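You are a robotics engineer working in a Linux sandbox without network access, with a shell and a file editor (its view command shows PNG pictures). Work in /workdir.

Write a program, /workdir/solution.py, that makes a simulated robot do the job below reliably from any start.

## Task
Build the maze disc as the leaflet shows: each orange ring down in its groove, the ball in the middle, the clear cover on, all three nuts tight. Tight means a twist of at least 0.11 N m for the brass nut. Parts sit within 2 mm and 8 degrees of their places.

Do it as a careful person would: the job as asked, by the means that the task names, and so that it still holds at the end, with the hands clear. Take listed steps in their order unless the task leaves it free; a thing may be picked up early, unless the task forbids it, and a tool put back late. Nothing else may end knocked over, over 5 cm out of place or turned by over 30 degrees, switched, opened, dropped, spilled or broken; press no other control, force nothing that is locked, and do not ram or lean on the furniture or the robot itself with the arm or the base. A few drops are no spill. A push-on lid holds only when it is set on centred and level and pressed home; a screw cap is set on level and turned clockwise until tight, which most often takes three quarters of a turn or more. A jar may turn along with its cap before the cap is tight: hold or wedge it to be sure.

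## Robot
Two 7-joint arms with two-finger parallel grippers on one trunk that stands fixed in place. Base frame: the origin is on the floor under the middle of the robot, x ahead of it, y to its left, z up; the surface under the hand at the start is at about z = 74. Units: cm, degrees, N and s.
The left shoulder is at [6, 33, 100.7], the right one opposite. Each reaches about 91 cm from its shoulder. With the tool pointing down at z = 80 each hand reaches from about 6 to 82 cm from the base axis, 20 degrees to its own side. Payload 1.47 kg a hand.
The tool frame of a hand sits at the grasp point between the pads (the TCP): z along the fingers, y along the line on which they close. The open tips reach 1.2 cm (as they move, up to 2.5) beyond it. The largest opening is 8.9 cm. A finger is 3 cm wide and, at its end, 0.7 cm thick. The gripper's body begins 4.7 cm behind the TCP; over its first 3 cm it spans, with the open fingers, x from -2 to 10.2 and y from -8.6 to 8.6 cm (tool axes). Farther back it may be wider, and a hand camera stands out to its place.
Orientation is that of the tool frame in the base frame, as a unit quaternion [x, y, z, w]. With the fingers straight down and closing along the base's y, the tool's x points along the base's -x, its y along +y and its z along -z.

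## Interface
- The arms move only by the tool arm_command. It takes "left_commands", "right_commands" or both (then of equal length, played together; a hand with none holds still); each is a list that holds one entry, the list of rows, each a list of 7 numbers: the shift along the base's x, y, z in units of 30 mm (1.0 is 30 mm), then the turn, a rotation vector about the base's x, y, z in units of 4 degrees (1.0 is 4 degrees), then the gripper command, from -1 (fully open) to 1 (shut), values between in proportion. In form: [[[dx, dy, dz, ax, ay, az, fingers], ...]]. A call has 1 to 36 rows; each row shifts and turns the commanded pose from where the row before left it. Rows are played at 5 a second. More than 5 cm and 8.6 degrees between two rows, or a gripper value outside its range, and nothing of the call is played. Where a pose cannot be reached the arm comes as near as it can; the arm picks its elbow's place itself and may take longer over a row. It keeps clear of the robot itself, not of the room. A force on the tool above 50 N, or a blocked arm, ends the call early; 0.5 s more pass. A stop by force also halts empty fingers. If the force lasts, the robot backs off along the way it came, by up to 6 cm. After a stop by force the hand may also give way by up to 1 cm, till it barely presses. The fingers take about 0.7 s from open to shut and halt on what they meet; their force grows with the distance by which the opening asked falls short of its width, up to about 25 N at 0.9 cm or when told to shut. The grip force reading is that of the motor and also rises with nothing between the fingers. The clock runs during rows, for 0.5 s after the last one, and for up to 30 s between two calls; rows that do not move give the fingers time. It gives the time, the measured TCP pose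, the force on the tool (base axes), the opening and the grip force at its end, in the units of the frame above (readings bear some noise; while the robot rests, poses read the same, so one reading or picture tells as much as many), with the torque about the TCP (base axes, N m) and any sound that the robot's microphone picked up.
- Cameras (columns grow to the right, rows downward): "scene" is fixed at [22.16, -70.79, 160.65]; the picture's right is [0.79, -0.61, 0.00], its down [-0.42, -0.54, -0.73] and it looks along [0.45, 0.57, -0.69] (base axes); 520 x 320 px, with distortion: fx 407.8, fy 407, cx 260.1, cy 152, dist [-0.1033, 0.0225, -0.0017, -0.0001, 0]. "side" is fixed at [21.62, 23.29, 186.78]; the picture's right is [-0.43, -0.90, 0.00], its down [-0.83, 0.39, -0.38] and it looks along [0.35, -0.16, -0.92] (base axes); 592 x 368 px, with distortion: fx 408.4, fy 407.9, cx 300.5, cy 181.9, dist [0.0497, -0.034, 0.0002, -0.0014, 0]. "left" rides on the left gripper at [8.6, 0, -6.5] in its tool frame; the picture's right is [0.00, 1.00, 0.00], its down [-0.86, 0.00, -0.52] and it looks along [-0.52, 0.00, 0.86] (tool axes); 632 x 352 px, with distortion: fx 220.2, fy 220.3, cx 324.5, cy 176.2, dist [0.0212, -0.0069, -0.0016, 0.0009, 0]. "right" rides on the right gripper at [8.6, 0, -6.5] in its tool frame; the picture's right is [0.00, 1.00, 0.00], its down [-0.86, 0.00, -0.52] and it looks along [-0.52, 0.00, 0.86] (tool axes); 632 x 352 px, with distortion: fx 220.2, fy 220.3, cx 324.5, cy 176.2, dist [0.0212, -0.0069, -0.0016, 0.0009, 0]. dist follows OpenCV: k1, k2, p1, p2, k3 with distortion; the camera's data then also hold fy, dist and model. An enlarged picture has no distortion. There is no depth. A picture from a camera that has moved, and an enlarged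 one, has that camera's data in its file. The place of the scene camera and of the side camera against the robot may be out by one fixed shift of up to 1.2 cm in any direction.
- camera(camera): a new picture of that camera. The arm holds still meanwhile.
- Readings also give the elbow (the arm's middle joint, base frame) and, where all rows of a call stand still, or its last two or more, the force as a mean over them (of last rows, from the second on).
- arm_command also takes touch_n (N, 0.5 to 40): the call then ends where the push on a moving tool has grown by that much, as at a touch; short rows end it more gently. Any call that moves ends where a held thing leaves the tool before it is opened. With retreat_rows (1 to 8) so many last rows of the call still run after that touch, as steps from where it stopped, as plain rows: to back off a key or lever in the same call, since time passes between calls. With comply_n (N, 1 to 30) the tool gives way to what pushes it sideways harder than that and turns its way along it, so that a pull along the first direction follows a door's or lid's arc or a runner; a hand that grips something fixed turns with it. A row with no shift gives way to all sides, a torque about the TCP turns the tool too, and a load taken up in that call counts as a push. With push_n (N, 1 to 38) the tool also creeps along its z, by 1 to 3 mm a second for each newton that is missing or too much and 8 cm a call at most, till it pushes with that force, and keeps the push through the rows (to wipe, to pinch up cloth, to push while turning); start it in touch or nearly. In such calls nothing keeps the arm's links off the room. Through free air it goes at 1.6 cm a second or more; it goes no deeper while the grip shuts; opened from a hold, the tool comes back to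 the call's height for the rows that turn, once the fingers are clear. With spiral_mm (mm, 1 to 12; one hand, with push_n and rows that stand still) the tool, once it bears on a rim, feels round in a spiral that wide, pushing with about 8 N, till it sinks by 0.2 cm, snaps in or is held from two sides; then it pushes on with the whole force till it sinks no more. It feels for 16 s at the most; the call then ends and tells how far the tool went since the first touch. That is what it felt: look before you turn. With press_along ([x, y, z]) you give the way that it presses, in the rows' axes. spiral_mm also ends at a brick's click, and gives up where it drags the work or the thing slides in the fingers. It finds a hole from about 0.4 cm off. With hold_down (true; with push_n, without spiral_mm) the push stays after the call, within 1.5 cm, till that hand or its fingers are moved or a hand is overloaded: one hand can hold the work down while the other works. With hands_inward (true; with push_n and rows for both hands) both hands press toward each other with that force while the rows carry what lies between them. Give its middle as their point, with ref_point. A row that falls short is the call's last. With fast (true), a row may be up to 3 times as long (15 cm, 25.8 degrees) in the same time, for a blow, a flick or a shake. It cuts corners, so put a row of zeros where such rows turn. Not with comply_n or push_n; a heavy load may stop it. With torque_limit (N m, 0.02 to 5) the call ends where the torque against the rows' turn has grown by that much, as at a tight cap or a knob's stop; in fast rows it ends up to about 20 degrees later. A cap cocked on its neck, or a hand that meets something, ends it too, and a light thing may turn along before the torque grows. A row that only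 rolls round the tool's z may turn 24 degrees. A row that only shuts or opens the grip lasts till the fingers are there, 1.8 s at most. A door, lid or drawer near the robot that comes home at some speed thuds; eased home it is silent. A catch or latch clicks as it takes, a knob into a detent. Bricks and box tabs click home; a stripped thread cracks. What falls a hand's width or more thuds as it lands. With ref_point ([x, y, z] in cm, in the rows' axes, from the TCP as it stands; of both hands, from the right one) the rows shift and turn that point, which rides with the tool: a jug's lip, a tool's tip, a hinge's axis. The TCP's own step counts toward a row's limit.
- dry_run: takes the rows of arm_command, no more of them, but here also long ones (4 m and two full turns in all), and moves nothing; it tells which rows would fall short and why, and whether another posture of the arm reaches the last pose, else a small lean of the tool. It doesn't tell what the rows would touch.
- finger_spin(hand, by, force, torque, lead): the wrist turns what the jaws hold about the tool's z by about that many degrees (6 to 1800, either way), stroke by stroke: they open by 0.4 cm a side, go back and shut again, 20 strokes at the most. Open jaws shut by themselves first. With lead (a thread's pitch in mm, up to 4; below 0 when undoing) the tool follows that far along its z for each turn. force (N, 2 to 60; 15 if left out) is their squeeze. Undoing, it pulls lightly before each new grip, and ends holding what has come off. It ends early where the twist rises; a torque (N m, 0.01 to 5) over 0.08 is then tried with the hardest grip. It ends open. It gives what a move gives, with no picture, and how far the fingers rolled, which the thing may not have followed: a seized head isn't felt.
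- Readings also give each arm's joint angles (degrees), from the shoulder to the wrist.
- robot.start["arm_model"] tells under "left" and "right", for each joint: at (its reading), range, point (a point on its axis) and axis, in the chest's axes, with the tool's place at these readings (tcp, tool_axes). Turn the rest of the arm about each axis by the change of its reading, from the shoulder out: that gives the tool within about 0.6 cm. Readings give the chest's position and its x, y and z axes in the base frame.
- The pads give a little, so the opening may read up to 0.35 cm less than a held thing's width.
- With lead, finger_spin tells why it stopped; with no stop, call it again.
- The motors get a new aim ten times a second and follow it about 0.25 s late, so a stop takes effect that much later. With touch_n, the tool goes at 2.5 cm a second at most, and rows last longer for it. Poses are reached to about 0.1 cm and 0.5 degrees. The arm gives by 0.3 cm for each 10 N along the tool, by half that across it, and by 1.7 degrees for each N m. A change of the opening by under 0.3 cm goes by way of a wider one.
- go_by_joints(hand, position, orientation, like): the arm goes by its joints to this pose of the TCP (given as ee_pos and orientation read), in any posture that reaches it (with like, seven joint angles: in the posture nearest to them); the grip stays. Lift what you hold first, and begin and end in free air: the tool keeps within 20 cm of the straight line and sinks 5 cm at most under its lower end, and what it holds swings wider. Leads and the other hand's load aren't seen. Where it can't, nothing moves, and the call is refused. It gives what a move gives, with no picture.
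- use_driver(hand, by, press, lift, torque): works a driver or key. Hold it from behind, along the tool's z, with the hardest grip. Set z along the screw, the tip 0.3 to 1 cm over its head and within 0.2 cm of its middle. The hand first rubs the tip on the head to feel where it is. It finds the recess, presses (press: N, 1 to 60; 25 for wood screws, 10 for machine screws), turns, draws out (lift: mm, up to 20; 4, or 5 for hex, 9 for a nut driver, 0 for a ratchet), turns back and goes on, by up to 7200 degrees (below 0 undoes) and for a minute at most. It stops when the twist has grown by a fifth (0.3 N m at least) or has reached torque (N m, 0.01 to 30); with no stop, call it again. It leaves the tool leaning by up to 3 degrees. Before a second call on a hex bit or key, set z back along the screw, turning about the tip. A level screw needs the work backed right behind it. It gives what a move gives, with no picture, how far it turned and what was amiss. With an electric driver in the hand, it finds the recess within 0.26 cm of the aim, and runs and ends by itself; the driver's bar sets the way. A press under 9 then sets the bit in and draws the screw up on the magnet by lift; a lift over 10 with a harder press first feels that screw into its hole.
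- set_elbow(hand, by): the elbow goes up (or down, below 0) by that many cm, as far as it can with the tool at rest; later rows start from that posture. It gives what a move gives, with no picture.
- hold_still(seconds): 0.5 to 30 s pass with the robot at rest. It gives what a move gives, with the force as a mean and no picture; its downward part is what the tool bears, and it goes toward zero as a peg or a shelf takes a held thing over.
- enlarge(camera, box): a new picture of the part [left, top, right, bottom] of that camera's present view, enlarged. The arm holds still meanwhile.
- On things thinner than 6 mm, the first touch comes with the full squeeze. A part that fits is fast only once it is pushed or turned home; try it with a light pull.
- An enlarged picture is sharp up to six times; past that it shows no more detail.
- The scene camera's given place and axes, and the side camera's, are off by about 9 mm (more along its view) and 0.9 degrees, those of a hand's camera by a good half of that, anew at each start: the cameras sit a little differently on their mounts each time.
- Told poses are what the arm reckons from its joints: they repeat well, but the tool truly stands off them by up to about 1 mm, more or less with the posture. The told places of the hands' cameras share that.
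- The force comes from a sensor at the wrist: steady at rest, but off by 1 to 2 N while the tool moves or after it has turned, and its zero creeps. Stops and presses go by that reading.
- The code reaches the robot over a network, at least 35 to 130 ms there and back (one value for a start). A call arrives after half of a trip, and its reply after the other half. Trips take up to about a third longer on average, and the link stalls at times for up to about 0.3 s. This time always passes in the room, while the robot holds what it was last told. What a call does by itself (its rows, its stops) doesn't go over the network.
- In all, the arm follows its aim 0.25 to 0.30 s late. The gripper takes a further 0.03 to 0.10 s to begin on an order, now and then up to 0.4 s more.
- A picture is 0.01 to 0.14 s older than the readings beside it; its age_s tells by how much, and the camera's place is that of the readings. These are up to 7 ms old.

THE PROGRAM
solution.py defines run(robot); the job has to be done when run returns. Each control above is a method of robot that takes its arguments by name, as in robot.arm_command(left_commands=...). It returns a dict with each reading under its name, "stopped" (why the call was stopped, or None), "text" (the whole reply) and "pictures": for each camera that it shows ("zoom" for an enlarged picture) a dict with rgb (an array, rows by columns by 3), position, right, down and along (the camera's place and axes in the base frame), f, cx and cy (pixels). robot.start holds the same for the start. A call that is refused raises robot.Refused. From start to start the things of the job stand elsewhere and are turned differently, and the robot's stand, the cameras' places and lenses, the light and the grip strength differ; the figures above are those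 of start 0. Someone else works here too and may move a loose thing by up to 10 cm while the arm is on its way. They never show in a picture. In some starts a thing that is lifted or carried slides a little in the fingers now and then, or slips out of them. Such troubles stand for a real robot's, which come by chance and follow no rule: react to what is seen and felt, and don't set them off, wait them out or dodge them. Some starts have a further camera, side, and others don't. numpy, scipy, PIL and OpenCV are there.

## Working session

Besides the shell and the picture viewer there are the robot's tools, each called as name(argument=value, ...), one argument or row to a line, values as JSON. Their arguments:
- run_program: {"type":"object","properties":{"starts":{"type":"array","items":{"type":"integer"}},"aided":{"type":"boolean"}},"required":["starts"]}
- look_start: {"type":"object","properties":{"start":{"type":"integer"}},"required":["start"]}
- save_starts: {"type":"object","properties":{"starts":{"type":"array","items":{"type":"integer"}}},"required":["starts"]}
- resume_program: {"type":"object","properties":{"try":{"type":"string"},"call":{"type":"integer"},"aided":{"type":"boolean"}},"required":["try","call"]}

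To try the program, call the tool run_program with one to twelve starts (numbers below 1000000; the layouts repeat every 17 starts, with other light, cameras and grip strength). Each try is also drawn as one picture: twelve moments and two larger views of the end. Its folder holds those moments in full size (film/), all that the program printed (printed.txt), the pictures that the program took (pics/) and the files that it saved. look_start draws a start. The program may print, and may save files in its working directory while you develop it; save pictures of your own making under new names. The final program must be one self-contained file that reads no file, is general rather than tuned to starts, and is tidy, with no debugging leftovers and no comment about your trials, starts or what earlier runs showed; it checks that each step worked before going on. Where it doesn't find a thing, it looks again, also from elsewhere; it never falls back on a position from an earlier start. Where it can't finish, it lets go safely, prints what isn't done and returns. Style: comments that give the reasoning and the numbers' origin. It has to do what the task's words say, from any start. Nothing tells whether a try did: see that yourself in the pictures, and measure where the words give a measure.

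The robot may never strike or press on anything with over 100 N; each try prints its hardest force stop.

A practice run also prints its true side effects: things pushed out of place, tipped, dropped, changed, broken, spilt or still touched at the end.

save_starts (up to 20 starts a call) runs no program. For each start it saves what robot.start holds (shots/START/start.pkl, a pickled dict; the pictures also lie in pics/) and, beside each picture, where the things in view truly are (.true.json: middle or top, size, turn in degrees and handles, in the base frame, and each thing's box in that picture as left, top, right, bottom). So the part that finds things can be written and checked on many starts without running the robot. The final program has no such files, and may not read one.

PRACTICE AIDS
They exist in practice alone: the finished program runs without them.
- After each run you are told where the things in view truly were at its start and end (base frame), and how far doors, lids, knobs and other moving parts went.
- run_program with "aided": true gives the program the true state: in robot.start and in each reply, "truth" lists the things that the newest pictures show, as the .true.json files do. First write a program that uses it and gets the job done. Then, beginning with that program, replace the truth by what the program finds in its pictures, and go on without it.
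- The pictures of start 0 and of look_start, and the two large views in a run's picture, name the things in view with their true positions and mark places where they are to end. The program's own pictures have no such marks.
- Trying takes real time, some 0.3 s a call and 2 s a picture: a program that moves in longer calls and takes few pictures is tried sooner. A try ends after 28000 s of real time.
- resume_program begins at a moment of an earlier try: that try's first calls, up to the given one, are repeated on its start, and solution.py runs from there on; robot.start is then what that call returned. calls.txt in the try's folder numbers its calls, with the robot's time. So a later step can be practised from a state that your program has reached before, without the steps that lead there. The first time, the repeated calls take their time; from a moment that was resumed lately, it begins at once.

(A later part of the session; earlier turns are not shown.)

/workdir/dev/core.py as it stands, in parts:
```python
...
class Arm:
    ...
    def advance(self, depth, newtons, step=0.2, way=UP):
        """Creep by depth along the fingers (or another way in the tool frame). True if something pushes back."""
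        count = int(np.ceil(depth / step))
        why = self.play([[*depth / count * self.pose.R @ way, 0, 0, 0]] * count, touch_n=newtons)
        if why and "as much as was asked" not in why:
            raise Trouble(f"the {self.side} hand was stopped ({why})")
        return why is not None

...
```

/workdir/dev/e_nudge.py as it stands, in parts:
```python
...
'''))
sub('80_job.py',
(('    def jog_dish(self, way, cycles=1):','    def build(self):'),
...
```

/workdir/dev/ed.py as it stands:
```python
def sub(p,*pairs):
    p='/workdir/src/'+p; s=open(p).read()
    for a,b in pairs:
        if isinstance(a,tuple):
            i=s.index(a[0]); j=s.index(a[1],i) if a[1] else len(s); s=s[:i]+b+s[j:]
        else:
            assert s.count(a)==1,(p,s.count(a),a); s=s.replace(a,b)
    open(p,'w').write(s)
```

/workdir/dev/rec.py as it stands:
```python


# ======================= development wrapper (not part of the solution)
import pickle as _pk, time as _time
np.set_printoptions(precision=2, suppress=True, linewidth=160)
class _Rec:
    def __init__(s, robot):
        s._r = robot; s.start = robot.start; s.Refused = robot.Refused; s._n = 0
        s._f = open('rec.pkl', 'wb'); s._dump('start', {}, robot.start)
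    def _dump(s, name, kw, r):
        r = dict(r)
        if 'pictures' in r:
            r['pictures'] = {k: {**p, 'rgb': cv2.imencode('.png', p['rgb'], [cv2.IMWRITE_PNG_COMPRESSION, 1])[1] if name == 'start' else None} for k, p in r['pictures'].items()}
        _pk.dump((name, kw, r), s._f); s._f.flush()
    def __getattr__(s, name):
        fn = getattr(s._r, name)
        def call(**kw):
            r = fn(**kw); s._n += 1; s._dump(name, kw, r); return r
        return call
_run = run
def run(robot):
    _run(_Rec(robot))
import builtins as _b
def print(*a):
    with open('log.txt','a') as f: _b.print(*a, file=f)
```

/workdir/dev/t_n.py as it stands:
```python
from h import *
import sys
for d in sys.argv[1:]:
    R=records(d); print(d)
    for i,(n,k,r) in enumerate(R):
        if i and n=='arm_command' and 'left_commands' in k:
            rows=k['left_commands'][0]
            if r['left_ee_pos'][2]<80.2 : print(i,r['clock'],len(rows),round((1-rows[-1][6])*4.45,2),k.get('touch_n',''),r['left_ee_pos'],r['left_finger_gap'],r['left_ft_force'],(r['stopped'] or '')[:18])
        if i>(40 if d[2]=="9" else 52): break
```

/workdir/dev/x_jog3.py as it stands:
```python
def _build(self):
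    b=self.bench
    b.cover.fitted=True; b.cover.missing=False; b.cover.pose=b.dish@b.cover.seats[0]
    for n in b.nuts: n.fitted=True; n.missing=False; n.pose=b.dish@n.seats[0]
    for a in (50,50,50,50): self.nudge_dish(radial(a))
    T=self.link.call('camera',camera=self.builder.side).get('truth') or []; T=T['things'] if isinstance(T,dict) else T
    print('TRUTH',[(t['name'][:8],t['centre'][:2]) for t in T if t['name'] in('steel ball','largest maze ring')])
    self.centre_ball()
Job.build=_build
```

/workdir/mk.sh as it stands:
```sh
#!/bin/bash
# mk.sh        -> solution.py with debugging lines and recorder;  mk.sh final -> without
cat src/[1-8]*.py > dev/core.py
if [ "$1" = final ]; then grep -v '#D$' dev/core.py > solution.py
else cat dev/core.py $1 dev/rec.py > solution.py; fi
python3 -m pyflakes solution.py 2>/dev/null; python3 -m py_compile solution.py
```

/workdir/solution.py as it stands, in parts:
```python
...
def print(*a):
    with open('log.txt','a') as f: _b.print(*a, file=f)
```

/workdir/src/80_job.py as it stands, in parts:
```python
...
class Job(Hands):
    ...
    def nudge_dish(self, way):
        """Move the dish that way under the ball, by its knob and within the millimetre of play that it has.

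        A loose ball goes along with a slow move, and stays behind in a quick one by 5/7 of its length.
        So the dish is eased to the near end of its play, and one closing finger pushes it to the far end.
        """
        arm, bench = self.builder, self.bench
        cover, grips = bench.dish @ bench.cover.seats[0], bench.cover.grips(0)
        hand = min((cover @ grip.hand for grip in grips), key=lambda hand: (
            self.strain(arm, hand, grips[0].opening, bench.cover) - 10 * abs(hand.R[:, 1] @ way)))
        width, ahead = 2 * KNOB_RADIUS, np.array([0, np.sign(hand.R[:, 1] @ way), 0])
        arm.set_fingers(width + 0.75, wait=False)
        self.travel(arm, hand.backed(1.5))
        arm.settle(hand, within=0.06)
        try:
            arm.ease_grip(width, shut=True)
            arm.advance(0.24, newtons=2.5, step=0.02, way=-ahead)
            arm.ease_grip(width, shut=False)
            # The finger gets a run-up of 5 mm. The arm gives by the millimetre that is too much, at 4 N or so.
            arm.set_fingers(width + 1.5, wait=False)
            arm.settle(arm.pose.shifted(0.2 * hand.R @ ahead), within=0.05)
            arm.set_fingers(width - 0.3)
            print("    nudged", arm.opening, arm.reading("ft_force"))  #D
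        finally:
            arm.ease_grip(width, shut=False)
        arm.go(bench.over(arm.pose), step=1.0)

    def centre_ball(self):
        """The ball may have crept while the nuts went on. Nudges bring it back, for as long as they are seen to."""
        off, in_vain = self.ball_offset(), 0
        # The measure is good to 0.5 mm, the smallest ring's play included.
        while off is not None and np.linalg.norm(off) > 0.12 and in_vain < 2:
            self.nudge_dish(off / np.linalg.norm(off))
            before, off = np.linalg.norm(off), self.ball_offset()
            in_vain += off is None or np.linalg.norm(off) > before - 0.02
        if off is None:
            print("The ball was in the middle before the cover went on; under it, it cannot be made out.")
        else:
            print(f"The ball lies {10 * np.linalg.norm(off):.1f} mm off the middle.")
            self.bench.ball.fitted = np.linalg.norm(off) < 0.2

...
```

```bash
cd /workdir/dev; cat > e_n2.py <<'EOF'
from ed import sub
sub('80_job.py',
('''            arm.advance(0.24, newtons=2.5, step=0.02, way=-ahead)
''','''            # The dish slides at about 3 N.
            arm.advance(0.7, newtons=6, step=0.03, way=-ahead)
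'''))
EOF
PYTHONPATH=. python3 e_n2.py; python3 rs.py 034_start99 533.7 dev/x_jog3.py
```

```text
resume 034_start99 call 271 fitted ['largest ring', 'large ring', 'small ring', 'smallest ring', 'ball']
```

resume_program(
  try="047_start99",
  call=363,
  aided=true,
)

```text
start 99: the program ran to its end; ended at 1049 s after 144 calls; force stops 0; side effects: none; picture: runs/050_start99/film.png
truly, at the start (base frame, cm): smallest maze ring middle [46.4, -18.0, 74.9], turned -30.0 degrees; small maze ring middle [78.1, 60.8, 74.9], turned 103.0 degrees; large maze ring middle [81.3, -21.1, 74.9], turned 73.0 degrees; largest maze ring middle [59.0, -0.9, 74.9], turned 89.0 degrees; steel ball middle [68.4, -23.6, 74.6], turned 9.0 degrees; clear cover middle [55.4, 54.8, 75.6], turned -110.0 degrees; brass nut middle [75.2, 35.0, 74.7], turned 32.0 degrees; brass nut middle [66.5, 38.0, 74.7], turned 137.0 degrees; brass nut middle [72.3, 40.5, 74.7], turned 146.0 degrees; lamp module middle [56.0, 80.0, 76.1], turned -90.0 degrees
truly, at the end (base frame, cm): smallest maze ring middle [59.9, 21.8, 76.0], turned -89.0 degrees; small maze ring middle [60.4, 21.9, 76.0], turned -90.0 degrees; large maze ring middle [60.4, 22.4, 76.0], turned -90.0 degrees; largest maze ring middle [60.5, 22.0, 76.0], turned -90.0 degrees; steel ball middle [60.4, 21.9, 75.9], turned 125.0 degrees; clear cover middle [60.4, 22.0, 78.0], turned -90.0 degrees; brass nut middle [75.2, 35.0, 74.7], turned 32.0 degrees; brass nut middle [69.9, 22.0, 78.0], turned 37.0 degrees; brass nut middle [72.3, 40.5, 74.7], turned 146.0 degrees; lamp module middle [56.0, 80.0, 76.1], turned -90.0 degrees; tower pole middle [55.0, 90.0, 76.9], turned -90.0 degrees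; cover rest middle [55.4, 40.7, 74.6], turned -77.0 degrees; peg carrier middle [40.5, -95.0, 78.5], turned -90.0 degrees; lamp module middle [67.0, 79.0, 76.1], turned -90.0 degrees; carrier rest middle [40.5, -95.0, 74.6], turned -90.0 degrees; pallet plate middle [55.5, -95.0, 76.7], turned -90.0 degrees
```

```bash
cd /workdir; grep -E 'TRUTH|ball offset|nudged|The ball|Stopped|built|Not fitted' runs/050_start99/log.txt | cut -c1-150; cd dev; sed -i 's/i>(40 if d\[2\]=="9" else 52)/i>200/; s/if r\[.left_ee_pos.\]\[2\]<80.2 :/if r["left_ee_pos"][2]<80.2 and rows[-1][6]>0.55:/' t_n.py; python3 t_n.py 050_start99 | cut -c1-130
```

```text
    nudged 2.21 [-1.4, -2.2, 0.5]
    nudged 2.21 [-1.2, -2.2, 0.4]
    nudged 2.21 [-1.6, -2.5, 0.0]
    nudged 2.21 [-1.6, -2.5, 0.4]
TRUTH [('largest ', [60.7, 22.1]), ('steel ba', [60.4, 21.9])]
    ball offset [-2.44 -1.34] [ 0.04 -0.04  0.04]
    nudged 2.18 [0.1, 0.5, 0.0]
    ball offset [-1.71 -0.97] [ 0.07 -0.07  0.07]
    nudged 2.18 [3.1, 0.4, 0.1]
    ball offset [-0.92 -0.74] [ 0.07 -0.07  0.07]
The ball lies 1.2 mm off the middle.
The maze disc is built and its nuts are tight.
050_start99
8 828.6 1 1.9  [60.39, 21.96, 80.12] 2.21 [-0.1, -0.4, -0.1] 
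9 832.7 24 1.9 6 [60.28, 21.97, 80.12] 2.21 [0.3, 1.4, 0.3] stopped in row 18 
21 845.7 3 1.9  [60.42, 21.94, 80.02] 2.21 [-1.4, -2.2, 0.5] 
30 857.2 1 1.9  [60.41, 21.95, 80.08] 2.21 [0.1, 0.1, 0.4] 
31 861.4 24 1.9 6 [60.33, 21.92, 80.09] 2.21 [0.6, 1.3, -0.2] stopped in row 18 
36 866.8 3 1.9  [60.44, 21.91, 80.08] 2.21 [-1.2, -2.2, 0.4] 
48 881.3 1 1.9  [60.41, 21.93, 80.04] 2.21 [0.2, 0.1, 0.1] 
49 885.6 24 1.9 6 [60.35, 21.9, 80.05] 2.21 [0.6, 0.5, -0.2] stopped in row 19 
56 893.5 3 1.9  [60.43, 21.88, 80.04] 2.21 [-1.6, -2.5, 0.0] 
67 908.2 1 1.9  [60.4, 21.95, 80.14] 2.21 [-0.6, 0.0, 2.4] 
68 912.5 24 1.9 6 [60.33, 21.9, 80.13] 2.21 [0.9, 0.8, 0.6] stopped in row 19 
77 923.1 3 1.9  [60.42, 21.94, 80.11] 2.21 [-1.6, -2.5, 0.4] 
93 955.8 1 1.9  [60.41, 21.97, 80.11] 2.18 [-2.5, 0.5, 1.2] 
94 958.6 24 1.9 6 [60.44, 21.95, 80.1] 2.18 [0.2, -0.3, 0.1] stopped in row 11 
100 965.6 3 1.9  [60.32, 21.97, 80.12] 2.18 [0.1, 0.5, 0.0] 
122 1004.3 1 1.9  [60.34, 21.95, 80.14] 2.18 [-1.1, -1.2, 0.1] 
123 1006.7 24 1.9 6 [60.4, 21.99, 80.13] 2.18 [-0.6, -1.1, 0.1] stopped in row 9 (
130 1014.1 3 1.9  [60.28, 21.98, 80.16] 2.18 [3.1, 0.4, 0.1] 
```

```bash
cd /workdir/dev; cat > e_n3.py <<'EOF'
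from ed import sub
sub('80_job.py',
('''        # The measure is good to 0.5 mm, the smallest ring's play included.
        while off is not None and np.linalg.norm(off) > 0.12 and in_vain < 2:
''','''        # The measure is good to 0.5 mm, the smallest ring's play included, and a nudge is worth 0.7 mm.
        while off is not None and np.linalg.norm(off) > 0.1 and in_vain < 2:
'''))
EOF
PYTHONPATH=. python3 e_n3.py; cd ..; ./mk.sh final; awk 'length>120' solution.py | head; grep -c '#D' solution.py; grep -n "open(\|pickle\|truth" solution.py | head; cp solution.py dev/sol_final_051.py; rm -rf dev/src_051; cp -r src dev/src_051; wc -l solution.py
```

```text
0
2257 solution.py
```

run_program(
  starts=[130,131,132,133,134,135,136,137,138,139,140,141],
)

```text
start 130: the program ran to its end; ended at 1678 s after 911 calls; force stops 0; side effects: none; picture: runs/051_start130/film.png
truly, at the start (base frame, cm): smallest maze ring middle [52.6, -41.7, 74.9], turned -169.0 degrees; small maze ring middle [72.8, 36.6, 74.9], turned 8.0 degrees; large maze ring middle [73.5, -40.2, 74.9], turned -66.0 degrees; largest maze ring middle [54.0, -21.5, 74.9], turned -158.0 degrees; steel ball middle [49.3, -35.3, 74.6], turned 41.0 degrees; clear cover middle [51.0, 32.3, 75.9], turned -16.0 degrees; brass nut middle [74.2, 12.1, 74.7], turned 137.0 degrees; brass nut middle [72.3, 18.4, 74.7], turned -124.0 degrees; brass nut middle [84.2, 32.1, 74.7], turned -164.0 degrees; cover rest middle [58.3, 26.5, 74.6], turned -115.0 degrees; maze dish middle [60.5, 2.0, 76.4], turned -90.0 degrees
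truly, at the end (base frame, cm): smallest maze ring middle [60.0, 1.9, 76.0], turned -91.0 degrees; small maze ring middle [60.5, 1.9, 76.0], turned -91.0 degrees; large maze ring middle [60.5, 2.4, 76.0], turned -92.0 degrees; largest maze ring middle [60.7, 2.1, 76.0], turned -91.0 degrees; steel ball middle [60.5, 2.1, 75.9], turned 69.0 degrees; clear cover middle [60.7, 2.1, 77.9], turned -91.0 degrees; brass nut middle [55.5, -6.0, 78.0], turned 158.0 degrees; brass nut middle [56.0, 10.4, 78.0], turned -72.0 degrees; brass nut middle [69.9, 1.8, 78.0], turned -148.0 degrees; tower pole middle [55.0, 70.0, 76.9], turned -90.0 degrees; lamp module middle [56.0, 60.0, 76.1], turned -90.0 degrees; lamp module middle [67.0, 59.0, 76.1], turned -90.0 degrees; tower lid middle [67.0, 69.5, 74.8], turned -90.0 degrees
The ball lies 0.4 mm off the middle.
The maze disc is built and its nuts are tight.

start 131: the program ran to its end; ended at 1759 s after 949 calls; force stops 0; side effects: none; picture: runs/051_start131/film.png
truly, at the start (base frame, cm): smallest maze ring middle [52.3, -31.2, 74.9], turned -123.0 degrees; small maze ring middle [88.1, 51.4, 74.9], turned 107.0 degrees; large maze ring middle [68.2, -33.6, 74.9], turned -111.0 degrees; largest maze ring middle [50.8, -11.9, 74.9], turned -44.0 degrees; steel ball middle [74.3, 16.4, 74.6], turned -57.0 degrees; clear cover middle [52.7, 49.0, 75.8], turned 97.0 degrees; brass nut middle [75.8, 26.3, 74.7], turned 28.0 degrees; brass nut middle [75.1, 37.6, 74.7], turned 138.0 degrees; brass nut middle [67.1, 27.4, 74.7], turned -121.0 degrees; cover rest middle [54.7, 38.8, 74.6], turned -84.0 degrees; maze dish middle [60.5, 12.0, 76.4], turned -90.0 degrees; ball holder middle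 [73.5, -4.0, 74.6], turned -90.0 degrees
truly, at the end (base frame, cm): smallest maze ring middle [60.0, 11.9, 76.0], turned -91.0 degrees; small maze ring middle [60.5, 11.9, 76.0], turned -90.0 degrees; large maze ring middle [60.5, 12.4, 76.0], turned -90.0 degrees; largest maze ring middle [60.6, 12.1, 76.0], turned -90.0 degrees; steel ball middle [60.5, 12.1, 75.9], turned -116.0 degrees; clear cover middle [60.4, 12.1, 77.9], turned 30.0 degrees; brass nut middle [55.8, 20.2, 78.0], turned 112.0 degrees; brass nut middle [69.9, 12.0, 78.0], turned 66.0 degrees; brass nut middle [55.7, 3.9, 78.0], turned 113.0 degrees; lamp module middle [56.0, 70.0, 76.1], turned -90.0 degrees; tower pole middle [55.0, 80.0, 76.9], turned -90.0 degrees; lamp module middle [67.0, 69.0, 76.1], turned -90.0 degrees; cover rest middle [54.7, 38.8, 74.6], turned -84.0 degrees; tower lid middle [67.0, 79.5, 74.8], turned -90.0 degrees
Trying again: the left hand did not get to its aim (stopped in row 13 (left hand): the held thing left the tool; the commanded pose is now the measured one).
Trying again: the right hand did not get to its aim (stopped in row 9 (right hand): the held thing left the tool; the commanded pose is now the measured one).
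Trying again: the right hand did not get to its aim (stopped in row 11 (right hand): the held thing left the tool; the commanded pose is now the measured one).
Trying again: the right hand did not get to its aim (stopped in row 8 (right hand): the held thing left the tool; the commanded pose is now the measured one).
Trying again: the fingers did not close on the cover.
The ball was in the middle before the cover went on; under it, it cannot be made out.
The maze disc is built and its nuts are tight.

start 132: the program ran to its end; ended at 1713 s after 918 calls; force stops 0; side effects: none; picture: runs/051_start132/film.png
truly, at the start (base frame, cm): smallest maze ring middle [56.5, -24.8, 74.9], turned -141.0 degrees; small maze ring middle [73.6, 61.4, 74.9], turned -100.0 degrees; large maze ring middle [74.5, -21.5, 74.9], turned 127.0 degrees; largest maze ring middle [48.0, -4.3, 74.9], turned -66.0 degrees; steel ball middle [62.7, -3.8, 74.6], turned 163.0 degrees; clear cover middle [55.0, 48.9, 76.1], turned 17.0 degrees; brass nut middle [66.1, 7.0, 74.7], turned 86.0 degrees; brass nut middle [74.7, 16.7, 74.7], turned 123.0 degrees; brass nut middle [76.0, 34.6, 74.7], turned -78.0 degrees; maze dish middle [60.5, 22.0, 76.4], turned -90.0 degrees; cover rest middle [58.3, 42.4, 74.6], turned -106.0 degrees; ball holder middle [73.5, 6.0, 74.6], turned -90.0 degrees
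truly, at the end (base frame, cm): smallest maze ring middle [60.1, 21.8, 76.0], turned -90.0 degrees; small maze ring middle [60.5, 21.9, 76.0], turned -91.0 degrees; large maze ring middle [60.6, 22.4, 76.0], turned -91.0 degrees; largest maze ring middle [60.7, 22.0, 76.0], turned -91.0 degrees; steel ball middle [60.6, 22.0, 75.9], turned -138.0 degrees; clear cover middle [60.5, 22.1, 77.9], turned 29.0 degrees; brass nut middle [70.0, 21.9, 78.0], turned 72.0 degrees; brass nut middle [55.7, 13.9, 78.0], turned 122.0 degrees; brass nut middle [55.9, 30.2, 78.0], turned 165.0 degrees; lamp module middle [56.0, 80.0, 76.1], turned -90.0 degrees; tower pole middle [55.0, 90.0, 76.9], turned -90.0 degrees; lamp module middle [67.0, 79.0, 76.1], turned -90.0 degrees; peg carrier middle [40.5, -95.0, 78.5], turned -90.0 degrees; cover rest middle [58.3, 42.4, 74.6], turned -106.0 degrees; pallet plate middle [55.5, -95.0, 76.7], turned -90.0 degrees; tower lid middle [67.0, 89.5, 74.8], turned -90.0 degrees
Trying again: the left hand did not get to its aim (stopped in row 13 (left hand): the held thing left the tool; the commanded pose is now the measured one).
The ball lies 0.4 mm off the middle.
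The maze disc is built and its nuts are tight.

start 133: the program ran to its end; ended at 1577 s after 836 calls; force stops 0; side effects: none; picture: runs/051_start133/film.png
truly, at the start (base frame, cm): smallest maze ring middle [46.4, -18.0, 74.9], turned -30.0 degrees; small maze ring middle [78.1, 60.8, 74.9], turned 103.0 degrees; large maze ring middle [81.3, -21.1, 74.9], turned 73.0 degrees; largest maze ring middle [59.0, -0.9, 74.9], turned 89.0 degrees; clear cover middle [55.4, 54.8, 75.6], turned -110.0 degrees; brass nut middle [75.2, 35.0, 74.7], turned 32.0 degrees; brass nut middle [66.5, 38.0, 74.7], turned 137.0 degrees; brass nut middle [72.3, 40.5, 74.7], turned 146.0 degrees; lamp module middle [56.0, 80.0, 76.1], turned -90.0 degrees; cover rest middle [55.4, 40.7, 74.6], turned -77.0 degrees
truly, at the end (base frame, cm): smallest maze ring middle [60.0, 21.9, 76.0], turned -89.0 degrees; small maze ring middle [60.5, 21.9, 76.0], turned -89.0 degrees; large maze ring middle [60.5, 22.4, 76.0], turned -90.0 degrees; largest maze ring middle [60.6, 22.1, 76.0], turned -90.0 degrees; steel ball middle [60.5, 22.0, 75.9], turned 69.0 degrees; clear cover middle [60.4, 22.1, 77.9], turned -90.0 degrees; brass nut middle [55.7, 30.2, 78.0], turned -34.0 degrees; brass nut middle [69.9, 22.1, 78.0], turned 64.0 degrees; brass nut middle [55.8, 13.9, 78.0], turned 50.0 degrees; lamp module middle [56.0, 80.0, 76.1], turned -90.0 degrees; tower pole middle [55.0, 90.0, 76.9], turned -90.0 degrees; cover rest middle [55.4, 40.7, 74.6], turned -77.0 degrees; lamp module middle [67.0, 79.0, 76.1], turned -90.0 degrees; peg carrier middle [40.5, -95.0, 78.5], turned -90.0 degrees; pallet plate middle [55.5, -95.0, 76.7], turned -90.0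 degrees; tower lid middle [67.0, 89.5, 74.8], turned -90.0 degrees
The ball lies 0.6 mm off the middle.
The maze disc is built and its nuts are tight.

start 134: the program ran to its end; ended at 1624 s after 867 calls; force stops 0; side effects: none; picture: runs/051_start134/film.png
truly, at the start (base frame, cm): smallest maze ring middle [46.3, -34.5, 74.9], turned 141.0 degrees; small maze ring middle [85.5, 38.1, 74.9], turned -20.0 degrees; large maze ring middle [73.0, -31.1, 74.9], turned 0.0 degrees; largest maze ring middle [54.4, -11.5, 74.9], turned -129.0 degrees; steel ball middle [73.8, -11.6, 74.6], turned -123.0 degrees; clear cover middle [51.3, 39.6, 76.1], turned -28.0 degrees; brass nut middle [44.1, 14.3, 74.7], turned 172.0 degrees; brass nut middle [71.0, 24.3, 74.7], turned -1.0 degrees; brass nut middle [75.5, 27.4, 74.7], turned -72.0 degrees; maze dish middle [60.5, 12.0, 76.4], turned -90.0 degrees; cover rest middle [57.7, 38.8, 74.6], turned -112.0 degrees; ball holder middle [73.5, -4.0, 74.6], turned -90.0 degrees
truly, at the end (base frame, cm): smallest maze ring middle [60.1, 11.9, 76.0], turned -90.0 degrees; small maze ring middle [60.5, 11.9, 76.0], turned -91.0 degrees; large maze ring middle [60.5, 12.4, 76.0], turned -90.0 degrees; largest maze ring middle [60.6, 12.1, 76.0], turned -90.0 degrees; steel ball middle [60.6, 12.1, 75.9], turned -93.0 degrees; clear cover middle [60.6, 12.2, 77.9], turned -91.0 degrees; brass nut middle [70.0, 12.0, 78.0], turned 101.0 degrees; brass nut middle [55.7, 3.9, 78.0], turned -127.0 degrees; brass nut middle [55.9, 20.3, 78.0], turned -110.0 degrees; lamp module middle [56.0, 70.0, 76.1], turned -90.0 degrees; lamp module middle [67.0, 69.0, 76.1], turned -90.0 degrees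; tower lid middle [67.0, 79.5, 74.8], turned -90.0 degrees; cover rest middle [57.7, 38.8, 74.6], turned -113.0 degrees
The ball lies 0.9 mm off the middle.
The maze disc is built and its nuts are tight.

start 135: the program ran to its end; ended at 1598 s after 870 calls; force stops 0; side effects: none; picture: runs/051_start135/film.png
truly, at the start (base frame, cm): smallest maze ring middle [59.2, -32.7, 74.9], turned -58.0 degrees; small maze ring middle [84.4, 44.9, 74.9], turned 95.0 degrees; large maze ring middle [59.2, -16.1, 74.9], turned -55.0 degrees; largest maze ring middle [38.1, -5.1, 74.9], turned 33.0 degrees; steel ball middle [67.4, -2.3, 74.6], turned -68.0 degrees; clear cover middle [52.6, 42.0, 76.1], turned 85.0 degrees; brass nut middle [76.4, 3.8, 74.7], turned 32.0 degrees; brass nut middle [67.3, 42.5, 74.7], turned 169.0 degrees; brass nut middle [73.1, 29.8, 74.7], turned -156.0 degrees; lamp module middle [56.0, 70.0, 76.1], turned -90.0 degrees; tower pole middle [55.0, 80.0, 76.9], turned -90.0 degrees; cover rest middle [56.1, 41.1, 74.6], turned -81.0 degrees
truly, at the end (base frame, cm): smallest maze ring middle [60.1, 11.9, 76.0], turned -91.0 degrees; small maze ring middle [60.6, 11.9, 76.0], turned -91.0 degrees; large maze ring middle [60.6, 12.4, 76.0], turned -91.0 degrees; largest maze ring middle [60.7, 12.1, 76.0], turned -91.0 degrees; steel ball middle [60.6, 12.1, 75.9], turned -39.0 degrees; clear cover middle [60.5, 12.2, 77.9], turned 29.0 degrees; brass nut middle [55.7, 3.9, 78.0], turned -9.0 degrees; brass nut middle [70.0, 11.9, 78.0], turned 161.0 degrees; brass nut middle [55.9, 20.3, 78.0], turned 138.0 degrees; lamp module middle [56.0, 70.0, 76.1], turned -90.0 degrees; lamp module middle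 [67.0, 69.0, 76.1], turned -90.0 degrees; cover rest middle [56.1, 41.1, 74.6], turned -81.0 degrees
Trying again: the small ring cannot be put in as it is held.
Trying again: the nut 3 has slid in the fingers.
The ball lies 0.6 mm off the middle.
The maze disc is built and its nuts are tight.

start 136: the program ran to its end; ended at 1690 s after 899 calls; force stops 0; side effects: none; picture: runs/051_start136/film.png
truly, at the start (base frame, cm): smallest maze ring middle [38.8, -2.4, 74.9], turned 154.0 degrees; small maze ring middle [73.7, 38.8, 74.9], turned -110.0 degrees; large maze ring middle [72.8, -37.9, 74.9], turned -28.0 degrees; largest maze ring middle [52.2, -23.5, 74.9], turned -21.0 degrees; steel ball middle [76.3, -21.2, 74.6], turned 94.0 degrees; clear cover middle [50.4, 28.2, 76.1], turned -4.0 degrees; brass nut middle [76.6, 27.7, 74.7], turned 146.0 degrees; brass nut middle [66.0, 14.9, 74.7], turned 161.0 degrees; brass nut middle [73.5, 9.0, 74.7], turned 151.0 degrees; maze dish middle [60.5, 2.0, 76.4], turned -90.0 degrees; cover rest middle [55.0, 27.0, 74.6], turned -91.0 degrees; ball holder middle [73.5, -14.0, 74.6], turned -90.0 degrees
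truly, at the end (base frame, cm): smallest maze ring middle [60.0, 1.8, 76.0], turned -90.0 degrees; small maze ring middle [60.5, 1.9, 76.0], turned -91.0 degrees; large maze ring middle [60.5, 2.4, 76.0], turned -91.0 degrees; largest maze ring middle [60.5, 2.0, 76.0], turned -91.0 degrees; steel ball middle [60.5, 1.9, 75.9], turned 63.0 degrees; clear cover middle [60.3, 2.0, 77.9], turned 29.0 degrees; brass nut middle [55.9, 10.3, 78.0], turned 81.0 degrees; brass nut middle [69.9, 1.9, 78.0], turned -1.0 degrees; brass nut middle [55.6, -6.1, 78.0], turned 81.0 degrees; tower pole middle [55.0, 70.0, 76.9], turned -90.0 degrees; lamp module middle [56.0, 60.0, 76.1], turned -90.0 degrees; lamp module middle [67.0, 59.0, 76.1], turned -90.0 degrees; tower lid middle [67.0, 69.5, 74.8], turned -90.0 degrees
The ball lies 0.8 mm off the middle.
The maze disc is built and its nuts are tight.

start 137: the program ran to its end; ended at 1718 s after 887 calls; force stops 0; side effects: none; picture: runs/051_start137/film.png
truly, at the start (base frame, cm): smallest maze ring middle [55.3, -42.2, 74.9], turned -139.0 degrees; small maze ring middle [72.0, 31.0, 74.9], turned -57.0 degrees; large maze ring middle [83.4, -28.1, 74.9], turned 177.0 degrees; largest maze ring middle [51.5, -19.7, 74.9], turned 89.0 degrees; steel ball middle [69.3, -18.2, 74.6], turned -160.0 degrees; clear cover middle [52.0, 28.1, 76.1], turned 100.0 degrees; brass nut middle [47.2, -2.1, 74.7], turned -66.0 degrees; brass nut middle [85.7, 31.7, 74.7], turned -101.0 degrees; brass nut middle [73.1, 45.7, 74.7], turned 92.0 degrees; maze dish middle [60.5, 2.0, 76.4], turned -90.0 degrees; cover rest middle [56.4, 26.4, 74.6], turned -101.0 degrees; ball holder middle [73.5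, -14.0, 74.6], turned -90.0 degrees
truly, at the end (base frame, cm): smallest maze ring middle [60.0, 1.8, 76.0], turned -89.0 degrees; small maze ring middle [60.5, 1.8, 76.0], turned -90.0 degrees; large maze ring middle [60.5, 2.4, 76.0], turned -90.0 degrees; largest maze ring middle [60.6, 2.0, 76.0], turned -90.0 degrees; steel ball middle [60.5, 2.0, 75.9], turned -70.0 degrees; clear cover middle [60.4, 2.1, 77.9], turned 30.0 degrees; brass nut middle [69.9, 2.0, 78.0], turned -106.0 degrees; brass nut middle [55.7, 10.1, 78.0], turned -136.0 degrees; brass nut middle [55.8, -6.2, 78.0], turned 22.0 degrees; tower pole middle [55.0, 70.0, 76.9], turned -90.0 degrees; lamp module middle [56.0, 60.0, 76.1], turned -90.0 degrees; lamp module middle [67.0, 59.0, 76.1], turned -90.0 degrees; tower lid middle [67.0, 69.5, 74.8], turned -90.0 degrees
Trying again: the fingers did not close on the smallest ring.
The ball lies 0.5 mm off the middle.
The maze disc is built and its nuts are tight.

start 138: the program ran to its end; ended at 1729 s after 882 calls; force stops 0; side effects: none; picture: runs/051_start138/film.png
truly, at the start (base frame, cm): smallest maze ring middle [72.4, -11.7, 74.9], turned 87.0 degrees; small maze ring middle [84.2, 63.3, 74.9], turned -116.0 degrees; large maze ring middle [76.2, -23.7, 74.9], turned -75.0 degrees; largest maze ring middle [46.5, -6.6, 74.9], turned 129.0 degrees; steel ball middle [45.5, 12.9, 74.6], turned 35.0 degrees; clear cover middle [54.3, 44.2, 76.1], turned 161.0 degrees; brass nut middle [71.9, 48.4, 74.7], turned -61.0 degrees; brass nut middle [72.8, 62.0, 74.7], turned 83.0 degrees; brass nut middle [70.9, 37.7, 74.7], turned -164.0 degrees; lamp module middle [56.0, 75.0, 76.1], turned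 -90.0 degrees
truly, at the end (base frame, cm): smallest maze ring middle [60.0, 16.8, 76.0], turned -90.0 degrees; small maze ring middle [60.5, 16.8, 76.0], turned -91.0 degrees; large maze ring middle [60.5, 17.3, 76.0], turned -90.0 degrees; largest maze ring middle [60.6, 17.0, 76.0], turned -90.0 degrees; steel ball middle [60.6, 17.0, 75.9], turned 5.0 degrees; clear cover middle [60.5, 16.9, 77.9], turned 150.0 degrees; brass nut middle [55.8, 25.1, 78.0], turned -157.0 degrees; brass nut middle [69.9, 17.0, 78.0], turned -19.0 degrees; brass nut middle [55.8, 8.8, 78.0], turned 100.0 degrees; lamp module middle [56.0, 75.0, 76.1], turned -90.0 degrees; tower pole middle [55.0, 85.0, 76.9], turned -90.0 degrees; cover rest middle [55.9, 45.8, 74.6], turned -99.0 degrees; lamp module middle [67.0, 74.0, 76.1], turned -90.0 degrees; tower lid middle [67.0, 84.5, 74.8], turned -90.0 degrees; peg carrier middle [40.5, -100.0, 78.5], turned -90.0 degrees
Trying again: the fingers did not close on the large ring.
The ball lies 0.5 mm off the middle.
The maze disc is built and its nuts are tight.

start 139: the program ran to its end; ended at 2131 s after 1167 calls; force stops 0; side effects: none; picture: runs/051_start139/film.png
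truly, at the start (base frame, cm): smallest maze ring middle [42.7, -33.7, 74.9], turned 126.0 degrees; small maze ring middle [71.7, 29.0, 74.9], turned -77.0 degrees; large maze ring middle [68.0, -39.3, 74.9], turned 98.0 degrees; largest maze ring middle [43.9, -19.2, 74.9], turned -78.0 degrees; steel ball middle [74.3, -4.5, 74.6], turned -175.0 degrees; clear cover middle [45.9, 31.3, 75.9], turned -68.0 degrees; brass nut middle [74.7, 41.4, 74.7], turned -150.0 degrees; brass nut middle [86.5, 30.3, 74.7], turned 128.0 degrees; brass nut middle [66.5, 17.5, 74.7], turned 125.0 degrees; tower pole middle [55.0, 70.0, 76.9], turned -90.0 degrees; lamp module middle [56.0, 60.0, 76.1], turned -90.0 degrees; maze dish middle [60.5, 2.0, 76.4], turned -90.0 degrees; lamp module middle [67.0, 59.0, 76.1], turned -90.0 degrees; tower lid middle [67.0, 69.5, 74.8], turned -90.0 degrees; ball holder middle [73.5, -14.0, 74.6], turned -90.0 degrees
truly, at the end (base frame, cm): smallest maze ring middle [60.0, 1.9, 76.0], turned -89.0 degrees; small maze ring middle [60.5, 1.9, 76.0], turned -90.0 degrees; large maze ring middle [60.4, 2.4, 76.0], turned -90.0 degrees; largest maze ring middle [60.5, 2.1, 76.0], turned -90.0 degrees; steel ball middle [60.5, 2.1, 75.9], turned -117.0 degrees; clear cover middle [60.5, 2.1, 77.9], turned -90.0 degrees; brass nut middle [55.7, -6.1, 78.0], turned 174.0 degrees; brass nut middle [55.7, 10.2, 78.0], turned 33.0 degrees; brass nut middle [69.9, 2.0, 78.0], turned -36.0 degrees; tower pole middle [55.0, 70.0, 76.9], turned -90.0 degrees; lamp module middle [56.0, 60.0, 76.1], turned -90.0 degrees; lamp module middle [67.0, 59.0, 76.1], turned -90.0 degrees; tower lid middle [67.0, 69.5, 74.8], turned -90.0 degrees
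The largest ring is not down in its groove.
Trying again: the ball is not in the middle.
Trying again: the ball is not in the middle.
Trying again: the ball is not in the middle.
The ball lies 0.3 mm off the middle.
The maze disc is built and its nuts are tight.

start 140: the program ran to its end; ended at 1693 s after 935 calls; force stops 0; side effects: none; picture: runs/051_start140/film.png
truly, at the start (base frame, cm): smallest maze ring middle [65.2, -31.5, 74.9], turned -142.0 degrees; small maze ring middle [89.2, 35.3, 74.9], turned -16.0 degrees; large maze ring middle [85.2, -29.0, 74.9], turned 136.0 degrees; largest maze ring middle [49.3, -28.8, 74.9], turned -62.0 degrees; steel ball middle [72.9, -7.3, 74.6], turned -151.0 degrees; clear cover middle [47.7, 24.4, 76.0], turned 1.0 degrees; brass nut middle [64.7, 16.8, 74.7], turned -70.0 degrees; brass nut middle [70.5, 20.2, 74.7], turned -43.0 degrees; brass nut middle [62.8, 35.9, 74.7], turned -88.0 degrees; cover rest middle [55.7, 25.6, 74.6], turned -88.0 degrees; maze dish middle [60.5, 2.0, 76.4], turned -90.0 degrees; ball holder middle [73.5, -14.0, 74.6], turned -90.0 degrees
truly, at the end (base frame, cm): smallest maze ring middle [60.0, 1.8, 76.0], turned -90.0 degrees; small maze ring middle [60.5, 1.8, 76.0], turned -91.0 degrees; large maze ring middle [60.5, 2.3, 76.0], turned -90.0 degrees; largest maze ring middle [60.6, 2.0, 76.0], turned -90.0 degrees; steel ball middle [60.6, 1.9, 75.9], turned 178.0 degrees; clear cover middle [60.4, 2.0, 77.9], turned 30.0 degrees; brass nut middle [69.9, 1.9, 78.0], turned 96.0 degrees; brass nut middle [55.7, -6.2, 78.0], turned -76.0 degrees; brass nut middle [55.8, 10.2, 78.0], turned -92.0 degrees; tower pole middle [55.0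, 70.0, 76.9], turned -90.0 degrees; lamp module middle [56.0, 60.0, 76.1], turned -90.0 degrees; lamp module middle [67.0, 59.0, 76.1], turned -90.0 degrees; tower lid middle [67.0, 69.5, 74.8], turned -90.0 degrees
The ball lies 0.5 mm off the middle.
The maze disc is built and its nuts are tight.

start 141: the program ran to its end; ended at 1591 s after 849 calls; force stops 0; side effects: none; picture: runs/051_start141/film.png
truly, at the start (base frame, cm): smallest maze ring middle [54.4, -19.5, 74.9], turned -78.0 degrees; small maze ring middle [83.2, 46.4, 74.9], turned 179.0 degrees; large maze ring middle [70.2, -26.4, 74.9], turned -82.0 degrees; largest maze ring middle [43.3, -7.2, 74.9], turned -90.0 degrees; steel ball middle [73.9, 16.4, 74.6], turned 1.0 degrees; clear cover middle [46.4, 39.2, 75.8], turned 49.0 degrees; brass nut middle [71.2, 27.6, 74.7], turned -13.0 degrees; brass nut middle [72.2, 35.6, 74.7], turned -33.0 degrees; brass nut middle [67.8, 41.5, 74.7], turned -38.0 degrees; ball holder middle [73.5, -4.0, 74.6], turned -90.0 degrees; maze dish middle [60.5, 12.0, 76.4], turned -90.0 degrees; cover rest middle [56.1, 39.8, 74.6], turned -82.0 degrees
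truly, at the end (base frame, cm): smallest maze ring middle [60.0, 11.8, 76.0], turned -89.0 degrees; small maze ring middle [60.4, 11.9, 76.0], turned -90.0 degrees; large maze ring middle [60.5, 12.4, 76.0], turned -90.0 degrees; largest maze ring middle [60.6, 12.0, 76.0], turned -90.0 degrees; steel ball middle [60.5, 11.9, 75.9], turned -60.0 degrees; clear cover middle [60.4, 12.1, 77.9], turned 30.0 degrees; brass nut middle [55.8, 3.8, 78.0], turned -19.0 degrees; brass nut middle [55.7, 20.2, 78.0], turned -128.0 degrees; brass nut middle [69.9, 12.0, 78.0], turned -110.0 degrees; lamp module middle [56.0, 70.0, 76.1], turned -90.0 degrees; lamp module middle [67.0, 69.0, 76.1], turned -90.0 degrees; cover rest middle [56.1, 39.8, 74.6], turned -82.0 degrees; tower lid middle [67.0, 79.5, 74.8], turned -90.0 degrees
The ball lies 0.7 mm off the middle.
The maze disc is built and its nuts are tight.
```

```bash
cd /workdir; cmp solution.py dev/sol_final_051.py && echo "solution.py = tested build"; python3 -m pyflakes solution.py; grep -nEi '#D|debug|TODO|start [0-9]|trial|earlier run|open\(|pickle|truth' solution.py | head
python3 - <<'EOF'
import numpy as np
D={130:((60.5,2.1),(60.7,2.1),[(55.5,-6.0),(56.0,10.4),(69.9,1.8)]),
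131:((60.5,12.1),(60.4,12.1),[(55.8,20.2),(69.9,12.0),(55.7,3.9)]),
132:((60.6,22.0),(60.5,22.1),[(70.0,21.9),(55.7,13.9),(55.9,30.2)]),
133:((60.5,22.0),(60.4,22.1),[(55.7,30.2),(69.9,22.1),(55.8,13.9)]),
134:((60.6,12.1),(60.6,12.2),[(70.0,12.0),(55.7,3.9),(55.9,20.3)]),
135:((60.6,12.1),(60.5,12.2),[(55.7,3.9),(70.0,11.9),(55.9,20.3)]),
136:((60.5,1.9),(60.3,2.0),[(55.9,10.3),(69.9,1.9),(55.6,-6.1)]),
137:((60.5,2.0),(60.4,2.1),[(69.9,2.0),(55.7,10.1),(55.8,-6.2)]),
138:((60.6,17.0),(60.5,16.9),[(55.8,25.1),(69.9,17.0),(55.8,8.8)]),
139:((60.5,2.1),(60.5,2.1),[(55.7,-6.1),(55.7,10.2),(69.9,2.0)]),
140:((60.6,1.9),(60.4,2.0),[(69.9,1.9),(55.7,-6.2),(55.8,10.2)]),
141:((60.5,11.9),(60.4,12.1),[(55.8,3.8),(55.7,20.2),(69.9,12.0)])}
for s,(b,c,n) in D.items():
    m=np.mean(n,0); print(s,'ball %.1f mm, cover %.1f mm'%(10*np.linalg.norm(b-m),10*np.linalg.norm(c-m)))
EOF
```

```text
solution.py = tested build
130 ball 0.5 mm, cover 2.4 mm
131 ball 0.7 mm, cover 0.9 mm
132 ball 0.7 mm, cover 1.1 mm
133 ball 0.7 mm, cover 0.7 mm
134 ball 0.7 mm, cover 1.5 mm
135 ball 0.9 mm, cover 1.7 mm
136 ball 1.4 mm, cover 1.7 mm
137 ball 0.5 mm, cover 1.5 mm
138 ball 1.1 mm, cover 0.7 mm
139 ball 0.9 mm, cover 0.9 mm
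140 ball 1.5 mm, cover 0.7 mm
141 ball 1.1 mm, cover 1.2 mm
python3.13: No module named pyflakes
```

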